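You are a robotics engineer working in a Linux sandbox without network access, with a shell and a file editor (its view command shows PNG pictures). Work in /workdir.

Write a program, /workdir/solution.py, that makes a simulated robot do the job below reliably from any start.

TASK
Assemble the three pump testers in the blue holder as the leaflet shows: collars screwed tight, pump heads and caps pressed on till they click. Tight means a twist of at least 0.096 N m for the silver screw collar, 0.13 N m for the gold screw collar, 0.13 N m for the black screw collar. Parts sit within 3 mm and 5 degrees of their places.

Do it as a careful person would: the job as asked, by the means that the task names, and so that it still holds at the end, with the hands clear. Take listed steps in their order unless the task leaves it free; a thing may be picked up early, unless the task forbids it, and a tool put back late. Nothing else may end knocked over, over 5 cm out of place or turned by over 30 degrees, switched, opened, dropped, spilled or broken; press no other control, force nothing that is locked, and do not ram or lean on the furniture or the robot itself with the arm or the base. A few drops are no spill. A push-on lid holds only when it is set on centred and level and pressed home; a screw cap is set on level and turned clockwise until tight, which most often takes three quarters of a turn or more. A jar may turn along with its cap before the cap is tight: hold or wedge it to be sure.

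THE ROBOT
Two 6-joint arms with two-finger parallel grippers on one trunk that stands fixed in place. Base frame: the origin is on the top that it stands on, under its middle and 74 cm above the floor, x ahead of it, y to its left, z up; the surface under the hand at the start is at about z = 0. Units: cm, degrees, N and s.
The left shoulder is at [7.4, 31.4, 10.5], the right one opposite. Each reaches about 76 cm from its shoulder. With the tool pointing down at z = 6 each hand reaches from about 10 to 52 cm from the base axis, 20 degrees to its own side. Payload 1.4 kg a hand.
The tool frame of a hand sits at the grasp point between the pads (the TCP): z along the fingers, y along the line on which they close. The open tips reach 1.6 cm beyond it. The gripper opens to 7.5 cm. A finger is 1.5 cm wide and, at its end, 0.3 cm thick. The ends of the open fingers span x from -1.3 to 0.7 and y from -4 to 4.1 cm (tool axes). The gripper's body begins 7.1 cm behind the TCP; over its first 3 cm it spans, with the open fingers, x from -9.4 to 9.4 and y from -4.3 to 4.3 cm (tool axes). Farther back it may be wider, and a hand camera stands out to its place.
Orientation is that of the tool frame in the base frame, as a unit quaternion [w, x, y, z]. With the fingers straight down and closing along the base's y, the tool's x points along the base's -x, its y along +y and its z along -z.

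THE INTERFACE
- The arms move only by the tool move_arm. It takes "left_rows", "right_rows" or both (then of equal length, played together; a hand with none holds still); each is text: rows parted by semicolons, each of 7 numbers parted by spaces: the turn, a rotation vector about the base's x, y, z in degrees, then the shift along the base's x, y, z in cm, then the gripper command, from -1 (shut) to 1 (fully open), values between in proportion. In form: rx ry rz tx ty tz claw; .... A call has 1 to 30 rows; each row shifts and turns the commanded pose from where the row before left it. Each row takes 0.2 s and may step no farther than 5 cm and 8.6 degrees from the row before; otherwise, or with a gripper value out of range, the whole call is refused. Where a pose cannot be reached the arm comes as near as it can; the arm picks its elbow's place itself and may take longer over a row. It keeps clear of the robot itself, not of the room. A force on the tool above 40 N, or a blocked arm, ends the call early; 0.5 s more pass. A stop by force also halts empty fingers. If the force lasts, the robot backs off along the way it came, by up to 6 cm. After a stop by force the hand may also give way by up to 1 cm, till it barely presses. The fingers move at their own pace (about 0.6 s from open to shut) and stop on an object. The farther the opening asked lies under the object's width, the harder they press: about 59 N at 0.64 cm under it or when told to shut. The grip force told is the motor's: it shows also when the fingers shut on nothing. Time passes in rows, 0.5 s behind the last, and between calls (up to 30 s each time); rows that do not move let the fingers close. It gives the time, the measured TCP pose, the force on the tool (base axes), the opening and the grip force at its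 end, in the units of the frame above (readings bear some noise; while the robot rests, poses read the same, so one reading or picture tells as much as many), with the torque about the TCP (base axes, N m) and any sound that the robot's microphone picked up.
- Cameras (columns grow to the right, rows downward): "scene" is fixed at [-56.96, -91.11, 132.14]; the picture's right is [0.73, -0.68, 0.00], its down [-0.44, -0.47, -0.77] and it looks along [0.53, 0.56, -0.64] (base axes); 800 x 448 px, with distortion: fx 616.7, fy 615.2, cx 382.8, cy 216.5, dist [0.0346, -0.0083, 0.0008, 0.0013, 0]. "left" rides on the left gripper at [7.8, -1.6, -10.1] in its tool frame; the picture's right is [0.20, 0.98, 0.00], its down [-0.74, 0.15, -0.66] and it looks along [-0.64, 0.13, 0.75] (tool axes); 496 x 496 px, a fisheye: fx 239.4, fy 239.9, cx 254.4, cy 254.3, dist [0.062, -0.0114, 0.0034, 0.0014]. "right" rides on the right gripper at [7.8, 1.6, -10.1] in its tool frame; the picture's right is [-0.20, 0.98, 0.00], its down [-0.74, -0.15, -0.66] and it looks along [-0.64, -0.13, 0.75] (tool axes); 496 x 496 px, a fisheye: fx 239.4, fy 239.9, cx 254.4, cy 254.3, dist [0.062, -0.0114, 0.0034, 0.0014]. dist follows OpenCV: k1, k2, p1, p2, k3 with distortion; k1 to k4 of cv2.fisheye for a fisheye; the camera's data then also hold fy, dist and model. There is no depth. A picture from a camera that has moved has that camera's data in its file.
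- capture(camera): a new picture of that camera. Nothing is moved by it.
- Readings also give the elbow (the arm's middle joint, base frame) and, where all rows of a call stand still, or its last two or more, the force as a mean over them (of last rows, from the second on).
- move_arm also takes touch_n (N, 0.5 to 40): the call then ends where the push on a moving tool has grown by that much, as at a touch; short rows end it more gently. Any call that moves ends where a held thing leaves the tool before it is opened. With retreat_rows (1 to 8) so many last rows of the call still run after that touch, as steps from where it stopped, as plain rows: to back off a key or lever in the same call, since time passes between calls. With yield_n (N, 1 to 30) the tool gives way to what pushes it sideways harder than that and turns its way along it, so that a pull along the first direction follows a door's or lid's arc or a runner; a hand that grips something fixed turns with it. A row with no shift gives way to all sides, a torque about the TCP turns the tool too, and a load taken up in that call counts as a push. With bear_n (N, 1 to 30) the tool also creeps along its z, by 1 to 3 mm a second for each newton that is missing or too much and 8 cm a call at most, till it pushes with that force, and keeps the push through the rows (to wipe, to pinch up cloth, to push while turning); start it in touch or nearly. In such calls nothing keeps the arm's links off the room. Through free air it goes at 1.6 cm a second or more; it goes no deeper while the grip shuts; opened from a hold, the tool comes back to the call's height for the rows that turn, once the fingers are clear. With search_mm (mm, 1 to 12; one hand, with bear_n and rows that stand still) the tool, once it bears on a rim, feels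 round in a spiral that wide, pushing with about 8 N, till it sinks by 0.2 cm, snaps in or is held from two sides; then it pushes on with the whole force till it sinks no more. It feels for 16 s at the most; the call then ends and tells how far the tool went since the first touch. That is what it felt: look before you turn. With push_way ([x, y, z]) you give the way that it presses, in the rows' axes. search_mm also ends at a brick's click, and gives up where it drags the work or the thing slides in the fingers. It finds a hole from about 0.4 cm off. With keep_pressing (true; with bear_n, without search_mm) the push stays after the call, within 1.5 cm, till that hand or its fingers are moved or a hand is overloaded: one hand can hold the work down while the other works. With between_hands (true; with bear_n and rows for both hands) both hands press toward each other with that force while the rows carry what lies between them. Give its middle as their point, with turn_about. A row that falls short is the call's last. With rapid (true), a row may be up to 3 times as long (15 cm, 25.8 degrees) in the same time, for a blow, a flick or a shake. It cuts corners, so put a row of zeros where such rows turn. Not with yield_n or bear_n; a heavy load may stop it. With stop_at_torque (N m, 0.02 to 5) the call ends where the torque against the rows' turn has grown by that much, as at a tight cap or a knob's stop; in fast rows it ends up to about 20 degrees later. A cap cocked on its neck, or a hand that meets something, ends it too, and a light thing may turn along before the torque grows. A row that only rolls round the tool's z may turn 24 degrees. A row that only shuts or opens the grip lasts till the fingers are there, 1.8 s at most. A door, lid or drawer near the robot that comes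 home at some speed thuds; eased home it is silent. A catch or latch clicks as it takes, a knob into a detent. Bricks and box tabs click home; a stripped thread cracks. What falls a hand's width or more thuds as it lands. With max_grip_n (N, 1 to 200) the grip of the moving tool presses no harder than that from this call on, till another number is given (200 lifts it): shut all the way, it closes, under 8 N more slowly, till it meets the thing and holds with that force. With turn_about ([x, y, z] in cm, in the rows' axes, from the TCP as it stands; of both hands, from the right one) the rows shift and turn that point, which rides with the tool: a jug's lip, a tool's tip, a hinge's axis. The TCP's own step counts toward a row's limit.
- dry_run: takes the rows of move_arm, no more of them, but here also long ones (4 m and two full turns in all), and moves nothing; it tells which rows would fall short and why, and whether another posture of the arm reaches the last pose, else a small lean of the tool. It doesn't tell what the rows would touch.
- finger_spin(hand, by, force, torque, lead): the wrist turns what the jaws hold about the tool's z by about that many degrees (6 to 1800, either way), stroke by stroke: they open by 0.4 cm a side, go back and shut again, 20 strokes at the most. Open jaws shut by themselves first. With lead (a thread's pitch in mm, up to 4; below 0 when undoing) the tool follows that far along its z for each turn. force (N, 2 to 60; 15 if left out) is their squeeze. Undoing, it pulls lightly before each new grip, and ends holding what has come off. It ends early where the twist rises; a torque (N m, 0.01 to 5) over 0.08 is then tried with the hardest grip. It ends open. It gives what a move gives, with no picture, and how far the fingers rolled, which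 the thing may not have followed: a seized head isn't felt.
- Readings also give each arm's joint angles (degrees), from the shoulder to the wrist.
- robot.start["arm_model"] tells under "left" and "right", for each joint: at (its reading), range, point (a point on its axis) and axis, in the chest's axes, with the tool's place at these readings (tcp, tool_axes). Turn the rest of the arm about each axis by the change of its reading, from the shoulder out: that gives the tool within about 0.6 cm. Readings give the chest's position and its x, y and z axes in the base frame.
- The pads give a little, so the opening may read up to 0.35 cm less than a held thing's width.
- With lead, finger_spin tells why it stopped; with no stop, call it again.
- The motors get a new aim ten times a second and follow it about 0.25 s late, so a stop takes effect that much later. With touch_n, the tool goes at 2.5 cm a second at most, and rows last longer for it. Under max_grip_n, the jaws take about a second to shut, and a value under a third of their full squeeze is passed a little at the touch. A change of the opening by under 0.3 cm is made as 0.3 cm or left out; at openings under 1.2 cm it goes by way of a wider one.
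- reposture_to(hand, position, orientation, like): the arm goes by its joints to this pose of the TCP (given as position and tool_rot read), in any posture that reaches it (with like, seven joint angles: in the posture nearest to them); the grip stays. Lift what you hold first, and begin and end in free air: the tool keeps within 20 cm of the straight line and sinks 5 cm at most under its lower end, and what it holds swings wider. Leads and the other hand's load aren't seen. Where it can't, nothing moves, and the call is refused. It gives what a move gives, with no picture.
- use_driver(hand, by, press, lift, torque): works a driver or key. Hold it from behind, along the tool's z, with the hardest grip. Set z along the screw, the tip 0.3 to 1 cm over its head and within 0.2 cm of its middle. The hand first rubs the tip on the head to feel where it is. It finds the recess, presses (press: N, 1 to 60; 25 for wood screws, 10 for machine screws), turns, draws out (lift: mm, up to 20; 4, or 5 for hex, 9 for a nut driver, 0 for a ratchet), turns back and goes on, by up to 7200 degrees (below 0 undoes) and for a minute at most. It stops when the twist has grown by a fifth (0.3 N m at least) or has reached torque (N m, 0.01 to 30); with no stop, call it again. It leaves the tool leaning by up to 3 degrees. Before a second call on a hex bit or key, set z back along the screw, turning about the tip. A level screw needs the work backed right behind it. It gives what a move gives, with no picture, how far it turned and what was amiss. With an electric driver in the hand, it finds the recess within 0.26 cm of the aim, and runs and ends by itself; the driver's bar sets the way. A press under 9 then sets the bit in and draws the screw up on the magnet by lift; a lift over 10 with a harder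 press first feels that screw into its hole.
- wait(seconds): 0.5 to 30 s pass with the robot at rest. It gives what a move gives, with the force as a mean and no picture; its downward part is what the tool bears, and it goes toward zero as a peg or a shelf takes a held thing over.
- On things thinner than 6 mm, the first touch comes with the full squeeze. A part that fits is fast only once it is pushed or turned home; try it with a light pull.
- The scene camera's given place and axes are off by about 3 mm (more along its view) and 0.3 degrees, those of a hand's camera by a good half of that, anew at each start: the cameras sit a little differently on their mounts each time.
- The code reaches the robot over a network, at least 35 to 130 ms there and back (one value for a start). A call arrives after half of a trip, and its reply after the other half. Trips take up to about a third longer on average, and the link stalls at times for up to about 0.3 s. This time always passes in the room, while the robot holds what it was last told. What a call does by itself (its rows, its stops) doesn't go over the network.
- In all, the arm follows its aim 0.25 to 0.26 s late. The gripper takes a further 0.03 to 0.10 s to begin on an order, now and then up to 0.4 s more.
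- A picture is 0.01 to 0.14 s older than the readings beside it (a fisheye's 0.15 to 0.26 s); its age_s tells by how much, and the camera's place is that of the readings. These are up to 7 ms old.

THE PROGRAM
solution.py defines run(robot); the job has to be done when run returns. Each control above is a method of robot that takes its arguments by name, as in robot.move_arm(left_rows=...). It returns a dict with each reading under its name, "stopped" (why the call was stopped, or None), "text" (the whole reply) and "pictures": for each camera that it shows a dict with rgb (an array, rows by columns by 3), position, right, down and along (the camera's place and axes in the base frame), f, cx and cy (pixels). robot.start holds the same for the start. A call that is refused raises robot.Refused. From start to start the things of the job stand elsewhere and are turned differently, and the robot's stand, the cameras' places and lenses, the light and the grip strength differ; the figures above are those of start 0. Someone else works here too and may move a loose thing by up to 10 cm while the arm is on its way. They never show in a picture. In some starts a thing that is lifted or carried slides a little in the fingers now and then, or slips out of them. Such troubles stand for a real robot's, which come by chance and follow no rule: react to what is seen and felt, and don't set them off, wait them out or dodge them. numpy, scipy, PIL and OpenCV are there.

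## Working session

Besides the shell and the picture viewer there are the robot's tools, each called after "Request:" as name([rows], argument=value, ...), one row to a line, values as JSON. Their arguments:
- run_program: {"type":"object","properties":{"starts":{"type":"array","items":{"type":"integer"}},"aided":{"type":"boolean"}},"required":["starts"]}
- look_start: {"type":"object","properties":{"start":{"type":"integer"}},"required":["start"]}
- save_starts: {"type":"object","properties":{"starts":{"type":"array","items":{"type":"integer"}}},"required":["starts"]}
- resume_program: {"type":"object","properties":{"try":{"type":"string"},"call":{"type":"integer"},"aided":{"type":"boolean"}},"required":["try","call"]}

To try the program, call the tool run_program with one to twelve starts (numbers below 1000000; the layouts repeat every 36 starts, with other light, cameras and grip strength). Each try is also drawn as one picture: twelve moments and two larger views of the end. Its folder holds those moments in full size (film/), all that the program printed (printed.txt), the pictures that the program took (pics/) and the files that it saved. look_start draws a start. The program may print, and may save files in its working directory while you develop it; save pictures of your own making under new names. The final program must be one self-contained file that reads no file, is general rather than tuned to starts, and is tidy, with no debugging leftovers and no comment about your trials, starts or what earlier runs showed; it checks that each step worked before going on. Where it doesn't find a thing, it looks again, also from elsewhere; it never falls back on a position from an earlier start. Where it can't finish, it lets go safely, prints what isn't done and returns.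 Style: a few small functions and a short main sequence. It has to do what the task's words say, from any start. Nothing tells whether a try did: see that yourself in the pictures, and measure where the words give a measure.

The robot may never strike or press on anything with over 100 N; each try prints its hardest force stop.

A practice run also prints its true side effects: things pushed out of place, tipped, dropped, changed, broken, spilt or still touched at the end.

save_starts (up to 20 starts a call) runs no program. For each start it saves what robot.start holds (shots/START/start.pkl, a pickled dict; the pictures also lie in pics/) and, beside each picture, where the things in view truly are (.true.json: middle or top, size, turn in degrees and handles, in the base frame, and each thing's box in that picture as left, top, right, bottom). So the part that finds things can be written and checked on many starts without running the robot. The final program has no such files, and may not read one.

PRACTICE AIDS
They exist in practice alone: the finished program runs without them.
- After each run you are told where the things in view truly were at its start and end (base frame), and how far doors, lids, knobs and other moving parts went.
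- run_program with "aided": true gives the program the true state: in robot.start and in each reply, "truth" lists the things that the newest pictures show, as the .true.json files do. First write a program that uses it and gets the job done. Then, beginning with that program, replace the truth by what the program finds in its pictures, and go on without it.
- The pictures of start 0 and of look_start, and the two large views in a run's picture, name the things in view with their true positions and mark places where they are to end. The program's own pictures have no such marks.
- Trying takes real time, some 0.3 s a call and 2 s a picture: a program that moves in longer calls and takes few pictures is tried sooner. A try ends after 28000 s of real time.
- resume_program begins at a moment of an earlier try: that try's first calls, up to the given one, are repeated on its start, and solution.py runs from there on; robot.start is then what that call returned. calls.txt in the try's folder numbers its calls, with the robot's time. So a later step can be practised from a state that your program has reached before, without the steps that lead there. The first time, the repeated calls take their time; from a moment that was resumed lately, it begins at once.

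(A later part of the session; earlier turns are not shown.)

```bash
cd /workdir; cat src/d_parts.py src/e_sight.py
```

```text
# ---------------------------------------------------------------- the parts

KINDS = ("bottle", "pump", "collar", "head", "cap")
NECK_HEIGHT, FLANGE = 1.5, 0.15


def circle(radius, z):
    """Points round a level circle, with its directions there."""
    R = turn(2, np.linspace(0, 2 * np.pi, int(8 * radius) + 8, endpoint=False))
    return np.stack([radius * R[..., 0] + z * UP, R[..., 1]], 1)


@dataclass(frozen=True)
class Grasp:
    """Where on a part's axis the fingers close and on what width; a twist makes them close along that axis."""
    height: float
    width: float
    twist: float = 0.0
    roll: float = 0.0


@dataclass(eq=False)
class Part:
    """A part with its pose: z runs up its axis from its seat, x points to its label or nozzle."""
    kind: str
    tester: Tester
    p: np.ndarray = None
    R: np.ndarray = None
    sureness: float = 0.0  # how sure it is which way the labels or the open end face
    missed: tuple = ()  # the places at which it has gone missing, the latest first
    fell: bool = False
    engaged: bool = False  # it is on its thread or half pressed on, and must not be lifted
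    turned: float = 0.0  # how far it has been screwed on
    done: bool = False

    def __str__(self):
        return f"{self.tester.bottle} {self.kind}"

    def sections(self):
        """Rows (radius, bottom, top) up the axis; a bottle's first is square."""
        t = self.tester
        return {"bottle": [(t.width / 2, 0, t.height - NECK_HEIGHT), (t.neck / 2, t.height - NECK_HEIGHT, t.height)],
                "pump": [(0.15, 2.7 - t.pump_length, -2), (0.5, -2, 0), (t.neck / 2 - 0.05, 0, FLANGE),
                         (0.57, FLANGE, 1.5), (0.25, 1.5, 2.7)],
                "collar": [(t.collar / 2 + 0.15, 0, 0.5), (t.collar / 2, 0.5, 1.8)],
                "head": [(t.head / 2, 0, 1.6)],
                "cap": [(t.collar / 2 + 0.22, 0, 5)]}[self.kind]

    def rings(self):
        """Rows (radius, height) of the circles that show on it besides its sections' rims."""
        t, r = self.tester, self.sections()[0][0]
        return {"bottle": [(t.neck / 2 - 0.33, t.height)], "collar": [(0.66, 1.8)],
                "cap": [(r, 0.95), (r - 0.27, 5)]}.get(self.kind, [])

    @property
    def middle(self):
        return self.p + self.R[:, 2] * (self.sections()[0][1] + self.sections()[-1][2]) / 2

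    @property
    def on_table(self):
        return self.middle[2] < (self.tester.height / 2 + 0.3 if self.kind == "bottle" else 3)

    def covers(self, points, margin):
        """Which points (in its own frame) lie within it, or less than a margin outside."""
        inside = np.zeros(points.shape[:-1], bool)
        for k, (r, foot, top) in enumerate(self.sections()):
            out = np.abs(points[..., :2]).max(-1) if (self.kind, k) == ("bottle", 0) else norm(points[..., :2])
            inside |= (out < r + margin) & (points[..., 2] > foot - margin) & (points[..., 2] < top + margin)
        return inside

    def marks(self, eye):
        """Points on the edges that it shows to an eye, and the directions of these edges."""
        eye = (eye - self.p) @ self.R
        rows = [circle(r, z) for r, z in self.rings()]
        for k, (r, foot, top) in enumerate(self.sections()):
            heights = np.linspace(foot, top, int(2 * (top - foot)) + 3)[1:-1]
            if (self.kind, k) == ("bottle", 0):
                rows += [outline(rectangle(-r, r, -r, r, z), [6] * 4)[:, :2] for z in (foot, top)]
                sides = grid((0.05 - r, r - 0.05), (0.05 - r, r - 0.05))
            else:
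                rows += [circle(r, foot), circle(r, top)]
                a = np.arctan2(eye[1], eye[0]) + vec(-1, 1) * np.arccos(min(r / norm(eye[:2]), 1))
                sides = r * np.c_[np.cos(a), np.sin(a)]
            rows.append([((*side, z), UP) for side in sides for z in heights])
        points, ways = np.vstack(rows).transpose(1, 0, 2)
        rays = points + np.geomspace(0.1, 9, 14)[:, None, None] * unit(eye - points)
        shown = ~self.covers(rays, -0.02).any(0)
        return points[shown] @ self.R.T + self.p, ways[shown] @ self.R.T

    def patches(self, eye):
        """Its paints, each with points that show this paint to an eye."""
        t, r = self.tester, self.sections()[0][0]
        rings = {"bottle": [(t.bottle, 0.6 * r, 1), (t.bottle, 0.4 * r, t.height - 1.2)],
                 "pump": [(t.colour, 0.3, 0.8), ("silver", 0.3, -1)],
                 "collar": [(t.colour, 0.65 * r, 0.6), (t.colour, 0.8 * r, 1.6)],
                 "head": [(t.colour, 0.45 * r, 0.6), (t.colour, 0.45 * r, 1.4)],
                 "cap": [(t.colour, r, 0.45), ("silver", 0.6 * r, 2.7)]}[self.kind]
        for paint, radius, z in rings:
            ring = circle(radius, 0)[:, 0] @ self.R.T
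            facing = ring[np.argsort(ring @ (self.p - eye))[:7]] if radius == r else ring
            yield paint, self.p + self.R[:, 2] * z + facing

    def stances(self, upset):
        """The ways in which it may rest on the table: as it was laid out, or after a fall."""
        lying = list(turn(2, np.arange(0, 360, 20) * DEG) @ turn(1, np.pi / 2))
        standing = list(turn(2, np.arange(0, 90, 15) * DEG)) if self.kind == "bottle" else [np.eye(3)]
        if not upset:
            return lying if self.kind == "cap" else standing
        return lying + {"bottle": standing, "pump": []}.get(self.kind, standing + [turn(0, np.pi)])

    def resting(self, spot, R):
        """A copy that rests with its middle over a spot on the table."""
        sections = np.array(self.sections())
        foot, top = sections[0, 1], sections[-1, 2]
        height = (top - foot) / 2 if abs(R[2, 2]) > 0.5 else sections[:, 0].max()
        return Part(self.kind, self.tester, vec(*spot[:2], height) - R[:, 2] * (foot + top) / 2, R)

    def go(self, other):
        self.p, self.R = other.p, other.R

    def lost(self, why, fell=False):
        """Forgets its pose; gives the trouble to raise."""
        self.missed, self.fell, self.p = (self.middle, *self.missed), fell, None
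        self.sureness, self.engaged, self.turned, self.done = 0.0, False, 0.0, False
        return Trouble(f"the {self} {why}")

    def placed(self, p, R):
        """A copy, taken from one frame into another."""
        return Part(self.kind, self.tester, p + R @ self.p, R @ self.R)

    def moved(self, motion):
        """A copy, shifted and turned about its middle."""
        R = exp(motion[3:])
        return Part(self.kind, self.tester, self.middle + motion[:3] + R @ (self.p - self.middle), R @ self.R)

    def solids(self):
        solids = [post(0, 0, r, top, foot) for r, foot, top in self.sections()]
        if self.kind == "bottle":
            solids[0] = Solid(solids[0].centre, solids[0].half + solids[0].radius * vec(1, 1, 0))
        return [solid.moved(self.p, self.R) for solid in solids]

    def balls(self):
        """Balls (x, y, z, radius) that cover it."""
        wide = 1.3 if self.kind == "bottle" else 1
        return np.array([(*self.p + self.R[:, 2] * z, r * wide) for r, foot, top in self.sections()
                         for z in np.linspace(foot + 0.6 * r, top - 0.3 * r, int((top - foot) / 1.2) + 1)])

    def grasps(self):
        """The ways in which fingers can hold it; the first serves for seating it."""
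        t, wide, rolls = self.tester, 2 * self.sections()[0][0], (-13 * DEG, 13 * DEG)
        return {"bottle": [Grasp(t.height - 3.2, wide), Grasp(t.height - 0.8, t.neck)], "pump": [Grasp(1.35, 1.14)],
                "collar": [Grasp(1.55, t.collar)] + [Grasp(1.7, t.collar, roll=roll) for roll in rolls],
                "head": [Grasp(1.1, wide)] + [Grasp(1.45, wide, roll=roll) for roll in rolls],
                "cap": [Grasp(3.6, wide), Grasp(2, wide), Grasp(2.5, 5, twist=np.pi / 2)]}[self.kind]

    def seated(self, cell):
        """A copy at its place in the finished tester."""
        t = self.tester
        mouth = POCKET_FLOOR + t.height
        z = {"bottle": POCKET_FLOOR, "pump": mouth, "collar": mouth - 1.3, "head": mouth + 1.8, "cap": mouth - 0.9}[self.kind]
        p, R = cell.frame()
        return Part(self.kind, t, p + R @ vec(0, t.pocket_y, z), R)

    def gates(self):
        """Rows (height above its seat, free drop below, play) of the edges on which it may catch on its way down."""
        return {"bottle": [(HOLDER_TOP - POCKET_FLOOR, 1.6, 0.22)], "pump": [(self.tester.pump_length - 2.7, 2, 0.5), (2, 2, 0.25)],
                "collar": [(2.7, 1.1, 0.45), (1.4, 0.8, 0.26)], "head": [(0.8, 0.7, 0.26)],
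                "cap": [(4.3, 1.2, 0.45), (1.4, 1.2, 0.26)]}[self.kind]

    def ledge(self):
        """How far aside of its seat it is sure to land on what stands there, and at what height above the seat."""
        return {"bottle": (0.7, HOLDER_TOP - POCKET_FLOOR), "collar": (self.tester.collar / 2 - 0.05, 3.93),
                "head": (0.6, 0.8), "cap": (self.tester.collar / 2 - 0.1, 4.3)}[self.kind]

    @property
    def rise(self):
        """How far above this place it is clear of what holds it."""
        seated = {"bottle": 5, "pump": self.tester.pump_length - 1.2, "collar": 5.3, "head": 2.4, "cap": 5.8}[self.kind]
        return 4 if self.on_table and self.kind != "bottle" else seated

    def racked(self, cell):
        """A copy of a pump at its place in the rack."""
        p, R = cell.frame()
        return Part(self.kind, self.tester, p + R @ vec(RACK_X, self.tester.rack_y, RACK_TOP), R)


# ---------------------------------------------------------------- seeing the parts

# Shades (see below) of the bottles, of the metal and plastic parts and of the holder, less those of the wood.
PAINTS = {"serum": (-0.8, -1.05, -1.6), "foundation": (-0.2, 0.5, -0.15), "cleanser": (-0.3, -1.4, 0.8),
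          "silver": (-0.15, -0.7, -0.17), "gold": (-0.45, 1.5, 0.63), "black": (-1.2, -0.75, -0.22),
          "wood": (-0.1, 0, 0), "blue": (-0.7, -2.9, -0.2)}
PAINT_SPREAD = vec(0.4, 0.4, 0.22)
MOTIONS = np.eye(6)


def shades(rgb):
    """Brightness, redness over blueness, and greenness, on a logarithmic scale."""
    return np.log(rgb + 8) @ np.float32([[1, 9, -7], [1, 0, 14], [1, -9, -7]]) / 3


def edge_field(view):
    """How sharply an edge stands out at each pixel, as a vector at twice the edge's angle."""
    if view.field is None:
        image = cv2.GaussianBlur(shades(view.rgb) * np.float32([1, 0.4, 0.3]), (0, 0), 0.7)
        gx, gy = (cv2.Scharr(image, cv2.CV_32F, *order) / 32 for order in ((1, 0), (0, 1)))
        energy = cv2.GaussianBlur((gx * gx + gy * gy).sum(2), (0, 0), 2.5) + 0.025 ** 2
        view.field = np.dstack([(gy * gy - gx * gx).sum(2), -2 * (gx * gy).sum(2)]) / energy[..., None]
    return view.field


def wood_shade(view):
    if view.wood is None:
        seen = shades(view.rgb[10:300:5, ::5]).reshape(-1, 3)
        wooden = seen[(seen[:, 1] > 0.9) & (seen[:, 0] > 3.8)]
        view.wood = np.median(wooden, 0) if len(wooden) > 60 else vec(4.9, 1.3, 0.2)
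    return view.wood


def edge_fit(part, view, motions, hiding=()):
    """How well the part's edges agree with a picture after each small motion (shift, turn)."""
    points, ways = part.marks(view.t)
    shown = visible(view, points, hiding)
    if shown.sum() < 8:
        return np.zeros(len(motions))
    points, ways = points[shown], ways[shown]
    way = unit(view.project(points + 0.01 * ways) - view.project(points))
    doubled = np.c_[way[:, 0] ** 2 - way[:, 1] ** 2, 2 * way[:, 0] * way[:, 1]]
    moved = (points - part.middle) @ exp(motions[:, 3:]).transpose(0, 2, 1) + part.middle + motions[:, None, :3]
    fits = np.tanh(0.6 * (sample(edge_field(view), view.project(moved)) * doubled).sum(-1))
    return fits.sum(1) / max(len(points), len(shown) / 2)


def fit(part, view, ranges, steps, hiding=()):
    """The part moved, by up to the given motions either way, to where it fits a picture best; and how well."""
    ranges = np.array(ranges)
    for _ in range(3):
        motions = grid(*[np.linspace(-1, 1, n) for n in steps]) @ ranges
        scores = edge_fit(part, view, motions, hiding)
        part = part.moved(motions[scores.argmax()])
        ranges, steps = ranges * 1.5 / (np.array(steps)[:, None] - 1), [5] * len(steps)
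    return part, scores.max()


def paint_shares(view, paint, points):
    """For each point, the chance that what shows there has the paint."""
    seen = shades(sample(view.rgb, view.project(points))) - wood_shade(view)
    likeness = 1 / (1 + norm((seen[:, None] - np.float32(list(PAINTS.values()))) / PAINT_SPREAD) ** 2) ** 2
    return likeness[:, list(PAINTS).index(paint)] / likeness.sum(1)


def paint_fit(part, view, hiding=()):
    """How well a picture shows the part's own colours at its place, and wood beside it (0 to 1)."""

    def share(paint, points):
        points = points[~behind(hiding, view.t, points)]
        return paint_shares(view, paint, points).mean() if len(points) else 0.4

    ring = circle(part.sections()[0][0] + 1.2, 0)[:, 0] + part.middle * vec(1, 1, 0)
    beside_it = share("wood", ring[np.argsort(norm(ring - view.t))[:len(ring) // 2]])
    return np.prod([share(*patch) ** 0.5 for patch in part.patches(view.t)]) * (0.65 + 0.35 * beside_it)


def label_evidence(bottle, view, hiding):
    """How much a picture speaks for the labels, with their red strips, being on the bottle's x faces."""
    r, evidence = bottle.tester.width / 2, 0.0
    strips = grid(bottle.tester.height - 4.6 + vec(-0.4, 0, 0.4, 1.3), np.linspace(0.7 - r, r - 0.7, 7), [r])[:, ::-1]
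    for k, R in enumerate(bottle.R @ turn(2, np.arange(4) * np.pi / 2)):
        points = strips @ R.T + bottle.p
        facing = unit(view.t - points[10]) @ R[:, 0]
        if facing > 0.2 and visible(view, points, hiding).mean() > 0.8:
            red, green, _ = np.log(sample(view.rgb, view.project(points)) + 8).T
            redness = np.median((red - green).reshape(4, 7), 1)
            evidence += (-1) ** k * facing * np.clip((redness[:3].max() - redness[3] - 0.2) / 0.15, -1, 2)
    return evidence


def band_evidence(cap, view, hiding):
    """How much a picture speaks for the band round the cap's open end being where its pose has it."""
    ring = circle(cap.sections()[0][0], 0)[:, 0] @ cap.R.T
    facing = ring[np.argsort(ring @ (cap.p - view.t))[:7]]
    points = cap.p + facing + vec(0.55, 1.5, 3.5, 4.45)[:, None, None] * cap.R[:, 2]
    if visible(view, points.reshape(-1, 3), hiding).mean() < 0.9:
        return 0.0
    steps = np.minimum(norm(np.diff(shades(sample(view.rgb, view.project(points))), axis=0)), 0.8).mean(1)
    return 8 * (steps[0] - steps[2]) * norm(np.cross(unit(view.t - cap.middle), cap.R[:, 2])) ** 4


def orient(cell, part, views):
    """Settles which faces of a bottle bear the labels, or which end of a cap is open."""
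    test = {"bottle": label_evidence, "cap": band_evidence}.get(part.kind)
    hiding, evidence = cell.furniture() + cell.part_solids([part]), min(part.sureness, 1.5)
    for view in best_views(views, part.middle, hiding, 8) if test else ():
        seen, score = fit(part, view, 0.6 * MOTIONS[:2], (9, 9), hiding)
        evidence += test(seen, view, hiding) * np.clip(3 * score, 0, 1) * 25 / norm(view.t - part.p)
    if evidence < 0:
        part.go(part.moved(np.r_[0, 0, 0, part.R[:, 2] * np.pi / 2 if part.kind == "bottle" else part.R[:, 0] * np.pi]))
    part.sureness = abs(evidence)


def oddness(views, xs, ys):
    """A map of how unlike bare wood the table looks in all pictures that show it."""
    points = np.stack(np.broadcast_arrays(xs[:, None], ys, 0.9), -1)
    total, weight = np.zeros((2, len(xs), len(ys)))
    for view in views:
        seen = shades(sample(cv2.GaussianBlur(view.rgb, (0, 0), 0.8), view.project(points)))
        wooden = np.float32(norm((seen - wood_shade(view)) / vec(0.55, 0.6, 0.3)) < 1)[..., None]
        around = cv2.blur(seen * wooden, (31, 31)) / (cv2.blur(wooden, (31, 31))[..., None] + 1e-6)
        quality = sight(view.arm, view.R[None], view.t[None], points.reshape(-1, 3)).reshape(total.shape)
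        total += quality * np.log(cv2.blur(np.minimum(norm(seen - around), 0.6), (3, 3)) + 0.02)
        weight += quality
    return np.float32(np.exp(total / (weight + 1e-9)) * (weight > 0.05))


def table_map(cell, views):
    xs, ys = np.arange(2, 56, 0.25), cell.holder[1] + np.arange(-58, 57, 0.25)
    return oddness(views, xs, ys), grid(xs, ys, [0.3]).reshape(len(xs), len(ys), 3)


def find_leaflet(cell):
    """Fits the leaflet's foot to where the bare wood ends."""
    odd, points = table_map(cell, cell.views)
    poses = grid(np.arange(2, 20, 0.4), np.arange(-30, -17, 0.5), np.arange(-10, 10, 1) * DEG) + cell.holder
    width = np.arange(-20.8, 21, 1.3)

    def level(xs, ys):
        at = grid(xs, ys, [0]) @ turn(2, -poses[:, 2]) + poses[:, None] * vec(1, 1, 0)
        return np.minimum(sample(odd, 4 * (at - points[0, 0])[..., 1::-1]), 0.3).mean(1)

    cell.leaflet = poses[np.argmax(2 * level((-0.7, 1), width) - level([-2.3], width) - 0.15 * level((0, 2), (-22.5, 22.5)))]


def odd_spots(cell, views, known):
    """Places on the table where something lies that is none of the known solids."""
    odd, points = table_map(cell, views)
    taken = np.min([solid.distance(points) for solid in known], 0) < 0.9
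    odd[taken] = 0.05
    blobs = cv2.GaussianBlur(odd, (0, 0), 2) + cv2.GaussianBlur(odd, (0, 0), 5) - 1.5 * cv2.GaussianBlur(odd, (0, 0), 11)
    peaks = (blobs == maximum_filter(blobs, 15)) & (blobs > 0.1) & ~taken
    return points[peaks][np.argsort(-blobs[peaks])][:45]


def painted_spots(cell, part, views, known):
    """The places on the table at which the pictures agree best on the part's paint."""
    xs, ys = np.arange(2, 56, 0.5), cell.holder[1] + np.arange(-58, 57, 0.5)
    paint, height = (part.tester.bottle, 2.5) if part.kind == "bottle" else (part.tester.colour, 0.9)
    points = grid(xs, ys, [height])
    total, weight = np.zeros((2, len(points)))
    for view in views:
        quality = sight(view.arm, view.R[None], view.t[None], points)[0]
        total += quality * paint_shares(view, paint, points)
        weight += quality
    free = np.min([solid.distance(points) for solid in known], 0) > 0.7
    share = cv2.GaussianBlur((free * total / (weight + 0.3)).reshape(len(xs), -1), (0, 0), height)
    peaks = np.flatnonzero((share == maximum_filter(share, 7)) & (share > 0.15))
    return points[peaks[np.argsort(-share.flat[peaks])[:4]]]


def best_views(views, point, hiding, count=5):
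    worth = [sight(view.arm, view.R[None], view.t[None], point[None])[0, 0] / norm(view.t - point) for view in views]
    ranked = (views[i] for i in np.argsort(worth)[::-1] if worth[i] > 0)
    return list(islice((view for view in ranked if not behind(hiding, view.t, point[None])[0]), count))


def weigh(part, views, reach, hiding):
    """The part shifted to where it fits several pictures best, each with some slack; and how well."""
    offsets = np.arange(-reach, reach + 0.01, 0.25)
    motions = grid(offsets, offsets) @ MOTIONS[:2]
    slack = 0.25 * norm(motions[:, None] - motions) ** 2
    fits = np.array([edge_fit(part, view, motions, hiding) - slack for view in views])
    weights = [1 / norm(view.t - part.p) for view in views]
    scores = np.average(fits.max(2), 0, weights)
    best = scores.argmax()
    paints = [paint_fit(part.moved(motions[i]), view, hiding) for i, view in zip(fits[:, best].argmax(1), views)]
    return part.moved(motions[best]), (scores[best] + 0.45 * np.average(paints, 0, weights)) * (1 - 0.3 / len(views))


def recognise(part, spot, views, stances, hiding):
    """The best pose for a part near a spot on the table, and its score."""
    guesses = [part.resting(spot, R) for R in stances]
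    if np.mean([paint_shares(view, *list(guesses[0].patches(view.t))[1]) for view in views]) < 0.12:
        return None, 0.0
    best = max((weigh(guess, views[:3], 1.5, hiding) for guess in guesses), key=lambda found: found[1])[0]
    turns = (-10, -5, 0, 5, 10) if part.kind == "bottle" or abs(best.R[2, 2]) < 0.5 else (0,)
    return max((weigh(best.moved(MOTIONS[5] * a * DEG), views, 1, hiding) for a in turns), key=lambda found: found[1])


def find_parts(cell, parts, views, upset=False, enough=0.36):
    """Gives poses to those parts that the pictures show on the table."""
    known, found, places = cell.furniture() + cell.part_solids(parts), [], []
    hints = [(spot, parts) for spot in odd_spots(cell, views, known)]
    hints += [(spot, [part]) for part in parts for spot in painted_spots(cell, part, views, known)]
    for spot, likely in hints:
        near = best_views(views, vec(*spot[:2], 1.3), known)
        hiding = [solid for solid in known if solid.distance(spot + UP) < 4]
        found += [(*recognise(part, spot, near, part.stances(upset), hiding), part) for part in likely if near]
    found = [(guess, score * 0.75 ** sum(norm(guess.middle - place) < 1.5 for place in part.missed), part)
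             for guess, score, part in found if score > 0.25 and min(solid.distance(guess.middle * vec(1, 1, 0.1)) for solid in known) > 0.6]
    for guess, score, part in sorted(found, key=lambda entry: -entry[1]):
        place = next((place for place in places if norm(guess.middle - next(iter(place.values()))[0].middle) < 3), None)
        if place is None:
            places.append(place := {})
        place.setdefault(part, (guess, score))
    scores = np.array([[place.get(part, (None, 0))[1] for place in places] for part in parts])
    for i, j in zip(*linear_sum_assignment(scores, maximize=True)):
        if scores[i, j] > enough:
            parts[i].go(places[j][parts[i]][0])
            orient(cell, parts[i], views)
```

```bash
cd /workdir; cat src/f_plan.py src/g_skills.py src/h_main.py
```

```text
# ---------------------------------------------------------------- planning grasps

SPINS = np.arange(0, 360, 7.5) * DEG
PITCHES = np.arange(-125, 126, 5) * DEG
BEST_PITCH = {"bottle": 15, "pump": 30, "collar": 15, "head": 15, "cap": 55}
PRESSED = ("head", "cap")
PLAY = 1.2  # how much wider than a part the fingers open


@dataclass
class Move:
    """One carry: the arm, its hold on the part where it lies, and the part's next place."""
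    arm: Arm
    grasp: Grasp
    pitch: float
    spin: float
    goal: Part
    score: float


def tool_pose(part, grasp, spin, pitch):
    """The tool's pose when it holds a part."""
    R = part.R @ attitude(spin, pitch, grasp.roll) @ turn(2, grasp.twist)
    return part.p + part.R[:, 2] * grasp.height - R @ GRIP, R


def hold_room(cell, arm, part, p, R, width, rise, more=()):
    """How safe tool poses on a part are (0 to 1), from its place up to a height above it."""
    rises = 0, rise / 2, rise
    stack = [other for other in cell.parts if other.tester is part.tester and (
        other.kind == part.kind or other.p is not None and norm((other.p - part.p)[:2]) < 1)]
    hand, solids = hand_balls(arm.side, width + PLAY), cell.solids(arm, stack) + list(more)
    hand = hand[hand[:, 3] > 0.46] if part.kind == "pump" else hand
    slack = np.min([arm.slack(inverse(arm.shoulder, p + UP * z, R)) for z in (-0.5, *rises)], 0)
    score = np.minimum(0.3 + slack / (9 * DEG), 1) * (slack > 0)
    for z in rises:
        left = score > 0
        score[left] = np.minimum(score[left], (arm.room(p[left] + UP * z, R[left], hand, solids) + cell.leeway) / 1.65)
    if part.kind in PRESSED and not part.on_table and (left := score > 0).any():
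        strength = np.minimum(arm.strength(inverse(arm.shoulder, p[left], R[left]), hand) / 36, 1)
        score[left] *= 0.05 + 0.95 * strength ** 3 if part.engaged else 0.7 + 0.3 * strength
    return np.maximum(score, 0)


def novelty(cell, arm, part, p, R):
    """A factor that counts against tool poses like those in which the part has given trouble."""
    factor = np.ones(len(p))
    for name, other, p0, R0 in cell.tried:
        if name == str(part) and other is arm:
            factor *= 1 - 0.4 * np.exp(-(norm(log(R @ R0.T)) / (20 * DEG)) ** 2) * (norm(p - p0) < 3)
    return factor


def hold_scores(cell, part, more=()):
    """How good each hold (arm, grasp, spin, pitch) on a part is, for taking it from its place or setting it there."""
    spin, pitch = grid(SPINS, PITCHES).T
    best = (15 if part.engaged else BEST_PITCH[part.kind]) * DEG
    scores = np.zeros((2, len(part.grasps()), len(spin)))
    for (a, arm), (g, grasp) in product(enumerate(cell.arms), enumerate(part.grasps())):
        p, R = tool_pose(part, grasp, spin, pitch)
        fits = (np.abs(R[:, 2, 1]) < 0.3) & (R[:, 2, 2] < 0.05) & (part.on_table or g == 0)
        fits &= np.cos(4 * spin) > 0.999 if (part.kind, g) == ("bottle", 0) else True
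        fits &= np.abs(np.sin(pitch)) > 0.999 if grasp.twist else True
        fits &= abs(part.R[2, 2]) > 0.5 or not grasp.roll
        fits &= np.abs(pitch - 20 * DEG) < 16 * DEG if part.kind == "collar" and not part.on_table else True
        if part.on_table:
            liking = (0.7 - 0.3 * R[:, 2, 2]) * (1 - np.abs(R[:, 2, 1])) * (1 - 0.15 * min(g, 1) - 0.1 * grasp.twist)
        else:
            liking = np.maximum(1 - 0.7 * np.abs(pitch - best), 0.6 - 0.4 * np.abs(pitch + best))
        if fits.any():
            room = hold_room(cell, arm, part, p[fits], R[fits], grasp.width, part.rise, more)
            scores[a, g, fits] = room * np.maximum(liking[fits], 0) * novelty(cell, arm, part, p[fits], R[fits])
    return scores.reshape(2, -1, len(SPINS), len(PITCHES))


def best_move(cell, here, there, goal):
    """The move with the best hold that suits two places. A standing round part may arrive spun any way."""
    apart = np.subtract.outer(SPINS, SPINS)[..., None]
    alike = np.cos(2 * apart) > 0.999 if goal.kind == "bottle" else np.ones(apart.shape)
    here, there = here[:, :, :, None], there[:, :, None]
    both = (0.8 * np.minimum(here, there) + 0.2 * here * there) * alike
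    arm, grasp, spin, _, pitch = np.unravel_index(both.argmax(), both.shape)
    return Move(cell.arms[arm], goal.grasps()[grasp], PITCHES[pitch], SPINS[spin], goal, both.max())


def free_spots(cell, part, count=45):
    """Copies of a part that rest on the bare table, well away from all else."""
    spots = RANDOM.uniform((16, cell.holder[1] - 45, 1), (40, cell.holder[1] + 45, 1), (60 * count, 3))
    room = np.min([solid.distance(spots) for solid in cell.furniture() + cell.part_solids([part])], 0)
    nearest = max([np.eye(3), turn(1, np.pi / 2), turn(1, np.pi)], key=lambda R: -abs(R[2, 2] - part.R[2, 2]))
    stances = [nearest, nearest, np.eye(3)] + [turn(1, np.pi / 2)] * int(part.R[2, 2] < -0.5)
    spots = spots[np.argsort(-np.minimum(room, 7.5), kind="stable")][:count]
    return [part.resting(spot, turn(2, RANDOM.uniform(0, 2 * np.pi)) @ stances[k % len(stances)])
            for k, spot in enumerate(spots)]


def direct_move(cell, part):
    seat, here = part.seated(cell), hold_scores(cell, part)
    return best_move(cell, here, here if part.engaged else hold_scores(cell, seat), seat)


def relay_move(cell, part, more=()):
    """The best move to a spot on the table from which the part is easier to seat."""
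    seat, moves = part.seated(cell), []
    here, there = hold_scores(cell, part), hold_scores(cell, seat)
    for spot in free_spots(cell, part):
        at = hold_scores(cell, spot, more)
        moves.append(best_move(cell, here, at, spot))
        onward = best_move(cell, at, there, seat).score + 0.05 * at.max()
        moves[-1].score = 0.5 * min(moves[-1].score, onward) + 0.1 * moves[-1].score * onward
    return max(moves, key=lambda move: move.score)


def making_room(cell, part):
    """The moves that take a loose neighbour out of the way to a part, each with that neighbour."""
    before, keep_free = hold_scores(cell, part).max(), [post(*part.middle[:2], 12, 5)]
    for other in cell.parts:
        if other is not part and other.p is not None and other.on_table and norm(other.middle - part.middle) < 22:
            p, other.p = other.p, None
            after = hold_scores(cell, part).max()
            other.p = p
            if after > 1.5 * before + 0.1:
                move = relay_move(cell, other, keep_free)
                move.score = min(move.score, 0.5 * after)
                yield other, move


def choose(cell, parts):
    """The part that is best taken next to get on with the parts of one step, and its move."""
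    options = [(part, direct_move(cell, part)) for part in parts]
    if max(move.score for _, move in options) < 0.42:
        options += [(part, relay_move(cell, part)) for part in parts if part.kind != "pump" and not part.engaged]
    if max(move.score for _, move in options) < 0.12:
        options += [option for part in parts for option in making_room(cell, part)]
    part, move = max(options, key=lambda option: option[1].score)
    if move.score < 0.02 and cell.leeway < 0.8:
        cell.leeway += 0.2
        return choose(cell, parts)
    if move.score <= 0:
        raise Hopeless(f"there is no way to take hold of the {part}")
    return part, move


def hemmed_in(cell):
    """A small part that is better moved out of its corner before the testers stand in the way, and that move."""
    testers = [solid for part in cell.parts for solid in part.seated(cell).solids()]
    for part in cell.parts:
        if part.kind != "bottle" and part.p is not None and part.on_table:
            later = hold_scores(cell, part, testers).max()
            if later < 0.4 and hold_scores(cell, part).max() > later + 0.12:
                return part, relay_move(cell, part, testers)
    return None


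def placing(cell, arm, goal):
    """The best way for the arm to bring the part that it holds to a goal: its score, and the goal spun to suit."""
    spun = goal.R @ turn(2, (0, np.pi) if goal.kind == "bottle" else SPINS)
    R = spun @ arm.held.R.T
    p = goal.p - R @ arm.held.p
    way = np.nan_to_num(norm(inverse(arm.shoulder, p, R) - arm.joints()))
    scores = hold_room(cell, arm, goal, p, R, arm.width, goal.rise) * (1 - 0.04 * way) * (1 - np.abs(R[:, 2, 1]))
    scores *= novelty(cell, arm, goal, p, R)
    return scores.max(), Part(goal.kind, goal.tester, goal.p, spun[scores.argmax()])


# ---------------------------------------------------------------- taking a part

SQUEEZE = {"bottle": 35, "pump": 45, "collar": 55, "head": 55, "cap": 15}


def locate(cell, part, view):
    """Corrects a part's place from a close picture; tells whether the picture shows it."""
    hiding = cell.furniture() + cell.part_solids([part])
    reach = 1.5 if part.on_table else 0.7
    ranges, steps = [reach * MOTIONS[0], reach * MOTIONS[1]], [25, 25]
    if part.kind == "bottle" or abs(part.R[2, 2]) < 0.5:
        ranges, steps = ranges + [20 * DEG * MOTIONS[5]], steps + [9]
    seen, score = fit(part, view, ranges, steps, hiding)
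    if score + 0.45 * paint_fit(seen, view, hiding if part.on_table else ()) < 0.36:
        return False
    part.go(seen)
    orient(cell, part, [view])
    return True


def hover(cell, part, move, height):
    """Takes the open fingers over a part; gives the tool's pose for the grasp."""
    p, R = tool_pose(part, move.grasp, move.spin, move.pitch)
    cell.tried.append((str(part), move.arm, p, R))
    move.arm.opening = move.grasp.width + PLAY
    cell.go(move.arm, p + height * UP, R)
    return p, R


def approach(cell, part, move):
    """Brings the open fingers round a part; gives the picture from just above, and whether it showed the part."""
    arm, height = move.arm, min(part.rise, 5)
    planned = hover(cell, part, move, height)
    view = arm.look()
    if not (seen := locate(cell, part, view)) and part.on_table:
        raise part.lost("is not where it was")
    p, R = tool_pose(part, move.grasp, move.spin, move.pitch)
    if norm(p - planned[0]) > 1.2 or norm(log(R @ planned[1].T)) > 15 * DEG:
        raise Trouble(f"the {part} lies otherwise than thought")
    arm.settle(p + height * UP, R, 0.3, 2)
    arm.settle(p, R, 0.12, 5)
    if norm(arm.miss(p, R)[:3]) > 0.5:
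        raise Trouble(f"the fingers are held up on their way to the {part}")
    return view, seen


def measure_hold(cell, arm, part, before):
    """Sees how a part sits in the fingers; the picture from before the grasp helps to tell the depth."""
    view = arm.look()
    p, R = arm.pose()
    level, across = unit(np.cross(UP, R[:, 1])), R[:, 1]
    centred = part.moved(sideways(across * ((p - part.middle) @ across)))
    seen = fit(centred, view, [sideways(0.45 * level), sideways(0.12 * across)], (13, 3), cell.furniture())[0]
    along = (seen.p - centred.p) @ level
    slopes = [ray @ level / ray[2] for ray in p + R @ GRIP - [before.t, view.t]]
    best, up = np.linalg.lstsq([[1, -slopes[0]], [1, -slopes[1]], [0, 0.75]], [0, along, 0], rcond=None)[0]
    part.go(seen.moved(sideways((best - along) * level + up * UP)))
    arm.hold(part)


def pick(cell, part, move):
    """Grips a part and lifts it clear."""
    arm, rise = move.arm, part.rise
    view, seen = approach(cell, part, move)
    across = tool_pose(part, move.grasp, move.spin, move.pitch)[1][:, 1]
    arm.grip(0, SQUEEZE[part.kind])
    if not -0.5 < arm.width - move.grasp.width < (0.45 if part.engaged or move.grasp.roll else 0.2):
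        raise Trouble(f"the fingers do not hold the {part}") if seen else part.lost("is gone", fell=True)
    if not part.engaged:
        part.go(part.moved(np.r_[0, 0, 0, np.cross(across, arm.pose()[1][:, 1])]))
        measure_hold(cell, arm, part, view)
        arm.lift(rise)


def has_slid(cell, arm):
    """Sees whether the part has slid or swung in the fingers, and notes it if so. They hide too much of a head."""
    if (part := arm.part).kind == "head":
        return False
    view, (p, R), hiding = arm.look(), arm.pose(), cell.part_solids([part])
    swing = np.r_[np.cross(R[:, 1], part.middle - p - R @ GRIP), R[:, 1]]
    slide = 2.5 if part.kind == "bottle" else 1.2
    near = fit(part, view, [sideways(0.08 * R[:, 1]), 0.15 * MOTIONS[2], 1.5 * DEG * swing], (3, 5, 3), hiding)[1]
    seen, score = fit(part, view, [slide * MOTIONS[2], 24 * DEG * swing], (41, 25), hiding)
    if score < max(1.15 * near + 0.03, 0.28):
        return False
    part.go(seen)
    arm.hold(part)
    return True


# ---------------------------------------------------------------- seating a part

REST = {"bottle": 0, "pump": 0, "collar": 0.6, "head": 0.1, "cap": 0.1}  # above its seat, before it is fastened
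OVERHANG = {"bottle": 0.14, "collar": 0, "head": 0.07, "cap": 0.25}  # toward the camera, beyond where it seems to be
HOPS = sorted(grid(range(-5, 6), range(-2, 3)) @ [(1, 0), (0.5, 0.87)], key=lambda hop: norm(hop * vec(1, 1.4)))[:23]
FIRM_SQUEEZE = 36
SCREWING_SQUEEZE = 21  # the fingers slip before the thread can come to harm


def as_seen(cell, view, part):
    """A part that is fixed to the holder, moved to where a picture shows the holder to be."""
    nudge, edges = fit_holder(cell, view, np.repeat([0.3 * DEG, 0.2], 3))
    Rc, t = nudged(view, nudge * (len(edges) > 25))
    return Part(part.kind, part.tester, view.t + view.R @ Rc.T @ (part.p - t), part.R)


def stack_lean(cell, view, goal, seen):
    """How the parts below a goal lean in their pocket: the shift for each cm above the holder."""
    leans = grid(*[np.linspace(-4, 4, 33) * DEG] * 2, [0])
    turns, pivot = np.cross(UP, leans), seen.p + (HOLDER_TOP - goal.p[2]) * UP
    scores = -0.02 * (norm(leans) / (2 * DEG)) ** 2
    for part in cell.parts:
        if part.tester is goal.tester and part.done:
            shifted = part.placed(seen.p - goal.p, np.eye(3))
            motions = np.c_[np.cross(turns, shifted.middle - pivot), turns]
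            scores += edge_fit(shifted, view, motions, cell.furniture() + cell.part_solids([part]))
    return leans[scores.argmax()]


def carry(cell, arm, goal):
    """Takes the held part over a goal; gives the goal, spun to suit the hold."""
    for _ in range(3):
        score, spun = placing(cell, arm, goal)
        if score <= 0:
            raise Trouble(f"no room to put the {goal} down as it is held")
        cell.go(arm, *arm.bringing(spun, goal.rise))
        if not has_slid(cell, arm):
            return spun
    raise Trouble(f"the {goal} does not stay still in the fingers")


def height_over(arm, goal):
    return (arm.part.p - goal.p)[2]


def lower(arm, goal, floor, steps=(0.6,)):
    """Lowers the held part over a goal till it rests on something or gets to a floor; gives its height."""
    for step in steps:
        height, before = height_over(arm, goal), np.inf
        while floor < height < before - 0.25:
            arm.line(*arm.bringing(goal, max(height - step, floor - step / 2)), 0.25, 0, FADE[4:])
            height, before = height_over(arm, goal), height
    return height


def hand_axes(arm, goal):
    """The level directions, over a goal, toward the hand's camera and along the line on which the fingers close."""
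    closing = arm.bringing(goal)[1][:, 1]
    return np.array([np.cross(UP, closing), closing])


def beside(arm, goal, along, across):
    return goal.moved(sideways(vec(along, across) @ hand_axes(arm, goal)))


def room_over(cell, arm, goal, height):
    p, R = arm.bringing(goal, height)
    return hold_room(cell, arm, goal, p[None], R[None], arm.width, 0.5)[0]


def touch_down(cell, arm, goal):
    """Sets the held part on the ledge beside the opening; gives by how much it lands higher than thought."""
    (aside, height), errors = goal.ledge(), []
    way = max((1, -1), key=lambda way: room_over(cell, arm, beside(arm, goal, 0, way * aside), height))
    for more in (0, 0.35, -0.35):
        spot = beside(arm, goal, 0, way * (aside + more))
        arm.settle(*arm.bringing(spot, height + 0.9), 0.15, 3)
        errors.append(lower(arm, spot, height - 1, (0.6, 1)) - height)
        arm.line(*arm.bringing(spot, height + max(errors[-1], 0) + 0.6), fade=[0])
        if errors[-1] > -0.5:
            break
    return max(errors) * (abs(max(errors)) < 1)


def gauge(cell, arm, goal):
    """The goal as it is seen from close by and felt. An error in height shows one along the line of sight."""
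    height, axes = goal.ledge()[1], hand_axes(arm, goal)
    arm.settle(*arm.bringing(goal, height + 0.9), 0.3, 2)
    view = arm.look()
    seen = as_seen(cell, view, goal)
    lean = axes @ stack_lean(cell, view, goal, seen) * (goal.p[2] + height - HOLDER_TOP)
    seen = beside(arm, seen, *lean * vec(0.45, 1.15))
    error, ray = touch_down(cell, arm, seen), view.t - arm.part.p
    along = 0.75 * np.clip(ray @ axes[0] / max(ray[2], 1), -0.8, 0.8) * np.clip(error, -0.6, 0.6)
    seen = beside(arm, seen.moved(sideways(error * UP)), along - OVERHANG[goal.kind], 0)
    arm.line(*arm.bringing(seen, height + 0.6), fade=[0])
    return seen


def peck(arm, goal, gate, drop):
    """Lowers the held part gently from just above an edge; gives how far it gets past."""
    arm.settle(*arm.bringing(goal, gate + 0.25 + drop / 3), 0.1, 2)
    return gate - lower(arm, goal, gate - 0.7 * drop)


def feel_in(cell, arm, goal, gate, drop, play):
    """Gets the held part past an edge, trying ever farther to the side; gives the goal as it was felt, or None."""
    for k, hop in enumerate(hop for hop in HOPS if play * norm(hop) < 1.1):
        aim = beside(arm, goal, *play * hop)
        depth = peck(arm, aim, gate, drop)
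        if goal.kind != "collar" and (depth > drop / 2 or k % 4 == 1) and has_slid(cell, arm) or depth < -drop / 2:
            break
        if depth > drop / 2:
            return aim
        arm.line(*arm.bringing(aim, gate + 0.25 + drop / 3), fade=[0])
    return None


def goes_in(cell, arm, goal):
    """Lowers the held part into its seat; tells whether it has come to rest there."""
    rest, seen = REST[goal.kind], gauge(cell, arm, goal) if goal.kind != "pump" else None
    for gate in goal.gates():
        if goal.kind == "pump":
            arm.settle(*arm.bringing(goal, gate[0] + 0.9), 0.3, 2)
            seen = as_seen(cell, arm.look(), goal)
        if not (felt := feel_in(cell, arm, seen, *gate)):
            return False
    if lower(arm, felt, rest - 0.8) > rest + 0.45:
        arm.line(*arm.bringing(felt, rest), 0.5, 8)
    return -0.6 < height_over(arm, felt) - rest < 0.9


def insert(cell, arm, goal):
    """Takes the held part to a seat and puts it in, starting afresh from above if it does not go."""
    for _ in range(3):
        spun = carry(cell, arm, goal)
        cell.tried.append((str(goal), arm, *arm.bringing(spun)))
        arm.grip(0, max(SQUEEZE[goal.kind], FIRM_SQUEEZE))
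        if goes_in(cell, arm, spun):
            return
        arm.lift(goal.rise - height_over(arm, goal))
    if goal.kind == "head" and arm.part.fell:  # its two ends look alike, so it may have landed the other way up
        arm.part.go(arm.part.moved(np.r_[0, 0, 0, np.pi * arm.part.R[:, 0]]))
        arm.hold(arm.part)
    raise Trouble(f"the {goal} does not go in")


def press(arm, part):
    """Pushes the gripped part down harder and harder, as far as the posture allows, till it clicks."""
    arm.grip(0, max(SQUEEZE[part.kind], FIRM_SQUEEZE))
    (p, R), most = arm.pose(), arm.strength(arm.joints()[None], arm.hand())[0]
    for force in PRESSES:
        if arm.clicked or force > most or norm(arm.force) > 36 or arm.push(vec(*p[:2], arm.pose()[0][2]), R, force):
            break
    if not arm.clicked:
        raise Trouble(f"the {part} does not click")


def stroke(arm, axis, p, R, start, end, twist):
    """Turns the gripped collar clockwise; gives the angle reached, and whether the collar withstands the twist."""
    angle, width, firm, wary = start, arm.width, 0, 0
    while angle > end + DEG and firm < 3 and arm.width > width - 0.3:
        ahead = max(angle - (4 if wary else 20) * DEG, end)
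        arm.orbit(axis, p, R, angle, ahead, 2.5)
        angle, lag = ahead, (arm.aim - arm.motors - arm.bias)[5] * STIFFNESS[5]
        wary = 6 if min(lag, arm.moment[2]) > 0.17 else max(wary - 1, 0)
        firm += min(lag, arm.moment[2]) > twist
    return angle, firm >= 2


def screw(cell, arm, collar):
    """Turns the gripped collar, stroke by stroke, till it is tight; a stop that comes early is tried again."""
    (p, R), axis, width = arm.pose(), collar.p, collar.tester.collar
    angles = np.arange(-240, 241, 5) * DEG
    T = turn(2, angles)
    blocked = angles[hold_room(cell, arm, collar, axis + T @ (p - axis), T @ R, width, 0.6) < 0.4]
    last, first = blocked[blocked < 0].max() + 5 * DEG, blocked[blocked > 0].min() - 5 * DEG
    start, stops, limit = 0.0, 0, collar.turned + 1300 * DEG
    while collar.turned < limit and first - last > 30 * DEG:
        arm.grip(0, SCREWING_SQUEEZE + np.clip(collar.turned - 14.5, 0, 6))
        if not -0.5 < arm.width - width < 0.45:
            raise Trouble(f"the fingers do not hold the {collar}")
        end, tight = stroke(arm, axis, p, R, start, last, 0.1 + 1.4 * collar.tester.twist)
        sunk = 0.3 / (2 * np.pi) * np.diff(np.minimum(collar.turned + vec(0, start - end), 4 * np.pi))[0]
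        collar.turned, p, stops = collar.turned + start - end, p - sunk * UP, tight * (stops + 1)
        if stops > (0 if collar.turned > 650 * DEG else 2):
            return
        arm.push(*arm.pose(), 0)
        arm.grip(width + PLAY)
        arm.orbit(axis, p, R, end, start := first)
        arm.settle(axis + turn(2, first) @ (p - axis), turn(2, first) @ R, 0.12, 3)
    collar.turned = 0.0
    raise Trouble(f"the {collar} does not get tight")


def release(arm, height):
    """Eases off, opens the fingers (wider if the arm may drift) and draws them up."""
    p, R = arm.pose()
    arm.push(p, R, 0)
    arm.grip(min(max(arm.width, 1) + PLAY * (2.5 if arm.adrift else 1), FULL_OPENING))
    if arm.adrift:
        arm.regain()
        arm.line(p, R)
    arm.lift(height)


def shows(cell, part, arm=None, tries=4):
    """Whether a part shows at its place in the holder or the rack, if need be from other sides."""
    for k in range(tries):
        if k or arm is None:
            move = direct_move(cell, part)
            hover(cell, part, move, min(part.rise, 4))
            arm = move.arm
        view = arm.look()
        ranges, hiding = [0.6 * MOTIONS[2], sideways(0.2 * view.R[:, 0])], cell.furniture() + cell.part_solids([part])
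        seen, score = fit(as_seen(cell, view, part), view, ranges, (13, 5), hiding)
        if score > 0.26 and score + 0.45 * paint_fit(seen, view) > 0.37:
            return True
    return False


def seat(cell, arm, part):
    """Brings the gripped part to its seat and fastens it there."""
    goal, arm.clicked = part.seated(cell), False
    if not part.engaged:
        insert(cell, arm, goal)
    arm.part, part.engaged = None, True
    if part.kind == "collar":
        screw(cell, arm, part)
    elif part.kind in PRESSED:
        press(arm, part)
    part.go(goal)
    part.done, cell.leeway = True, LEEWAY
    release(arm, min(part.rise, 4))
    if part.kind not in PRESSED and not shows(cell, part, arm):
        raise part.lost("does not show at its seat", fell=True)


def set_down(cell, arm, spot):
    """Stands or lays the held part on the table, or hangs a pump back in its rack."""
    part = arm.part
    if spot.on_table:
        spot = carry(cell, arm, spot)
        arm.settle(*arm.bringing(spot, 0.6), 0.15, 3)
        lower(arm, spot, -1.5)
        spot = part.resting(part.middle, spot.R)
    else:
        insert(cell, arm, spot)
    release(arm, 4)
    part.go(spot)


# ---------------------------------------------------------------- the job

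def explore(cell):
    """Calibrates both arms on the holder, then finds the leaflet and the parts."""
    find_holder(cell)
    for arm in cell.arms:
        calibrate_arm(cell, arm)
        survey(cell, arm, table_points(cell, arm), cell.views)
    for view in cell.views:
        edges = fit_holder(cell, view, np.repeat([0.5 * DEG, 0.3], 3))[1]
        view.edges = edges if len(edges) > 100 else []
    calibrate(cell, matching_rays(cell.views))
    find_leaflet(cell)
    for part in cell.parts:
        if part.kind == "pump":
            part.go(part.racked(cell))
    find_parts(cell, [part for part in cell.parts if part.p is None], cell.views)
    cell.unknown_height = 0


def fell_home(cell, part):
    """Whether a part that slipped out over its seat, or over the rack, has dropped in there."""
    seat = part.seated(cell)
    for home in [seat] + [part.racked(cell)] * (part.kind == "pump"):
        if part.fell and norm((part.missed[0] - home.p)[:2]) < 2 and part.missed[0][2] > home.middle[2]:
            part.go(home)
            if shows(cell, part, tries=2):
                part.engaged = home is seat
                return True
            part.p = None
    return False


def search(cell, part):
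    """Looks for a lost part, first round where it was and then all over the table."""
    cell.unknown_height = part.tester.height + 0.4 if part.kind == "bottle" else 4
    views = []
    for radius, enough in (13, 0.36), (25, 0.36), (200, 0.36), (200, 0.27):
        for arm in sorted(cell.arms, key=lambda arm: arm.is_parked):
            points = table_points(cell, arm)
            if part.missed:
                points = points[norm((points - part.missed[0])[:, :2]) < radius]
            if len(points) > 8:
                survey(cell, arm, points, views)
        find_parts(cell, [part], views, part.fell or radius > 13, enough)
        if part.p is not None:
            height, cell.unknown_height = cell.unknown_height, 0
            if hold_scores(cell, part).max() > 0:
                return
            part.p, cell.unknown_height = None, height
    raise Hopeless(f"the {part} is not to be found")


def back_off(cell):
    """After a trouble: lifts the working hand clear, and puts down what it holds."""
    for arm in cell.arms:
        if arm.is_parked:
            continue
        if not arm.part and arm.opening == 0:
            release(arm, 4.5)
        else:
            arm.lift(arm.part.seated(cell).rise + 0.5 if arm.part else 4.5)
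        if part := arm.part:
            has_slid(cell, arm)
            spots = [part.racked(cell)] if part.kind == "pump" else free_spots(cell, part)
            set_down(cell, arm, max(spots, key=lambda spot: placing(cell, arm, spot)[0]))


def next_move(cell, parts):
    """Makes one carry toward getting the parts of a step seated."""
    for part in cell.parts:
        if part.p is None and not fell_home(cell, part):
            search(cell, part)
        if part.engaged and not part.done:
            part.go(part.seated(cell).moved(sideways(REST[part.kind] / 2 * UP)))
    early = hemmed_in(cell) if not any(part.done for part in cell.parts) else None
    part, move = early or choose(cell, parts)
    pick(cell, part, move)
    if move.goal.on_table:
        set_down(cell, move.arm, move.goal)
    else:
        seat(cell, move.arm, part)


def assemble(cell):
    """Works through the leaflet's steps, and tries again where something goes wrong."""
    troubled = False
    for _ in range(45):
        if not (left := [part for part in cell.parts if not part.done]):
            return
        try:
            if troubled:
                back_off(cell)
            troubled = False
            next_move(cell, [part for part in left if part.kind == left[0].kind])
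        except Trouble as trouble:
            print(f"Trying again: {trouble}.")
            troubled = True
    raise Hopeless("too many tries")


def wind_up(cell):
    """Puts down what is still held, and parks both arms."""
    for _ in range(3):
        try:
            back_off(cell)
            for arm in cell.arms:
                cell.park(arm)
            return
        except Trouble as trouble:
            print(f"While clearing the hands: {trouble}.")


def run(robot):
    cell = Cell(robot)
    cell.parts = [Part(kind, tester) for kind in KINDS for tester in TESTERS]
    try:
        explore(cell)
        assemble(cell)
    except (Trouble, Hopeless) as trouble:
        print(f"Stopping: {trouble}.")
    wind_up(cell)
    left = [str(part) for part in cell.parts if not part.done]
    print("Not done: " + ", ".join(left) if left else "All three testers are assembled.")
```

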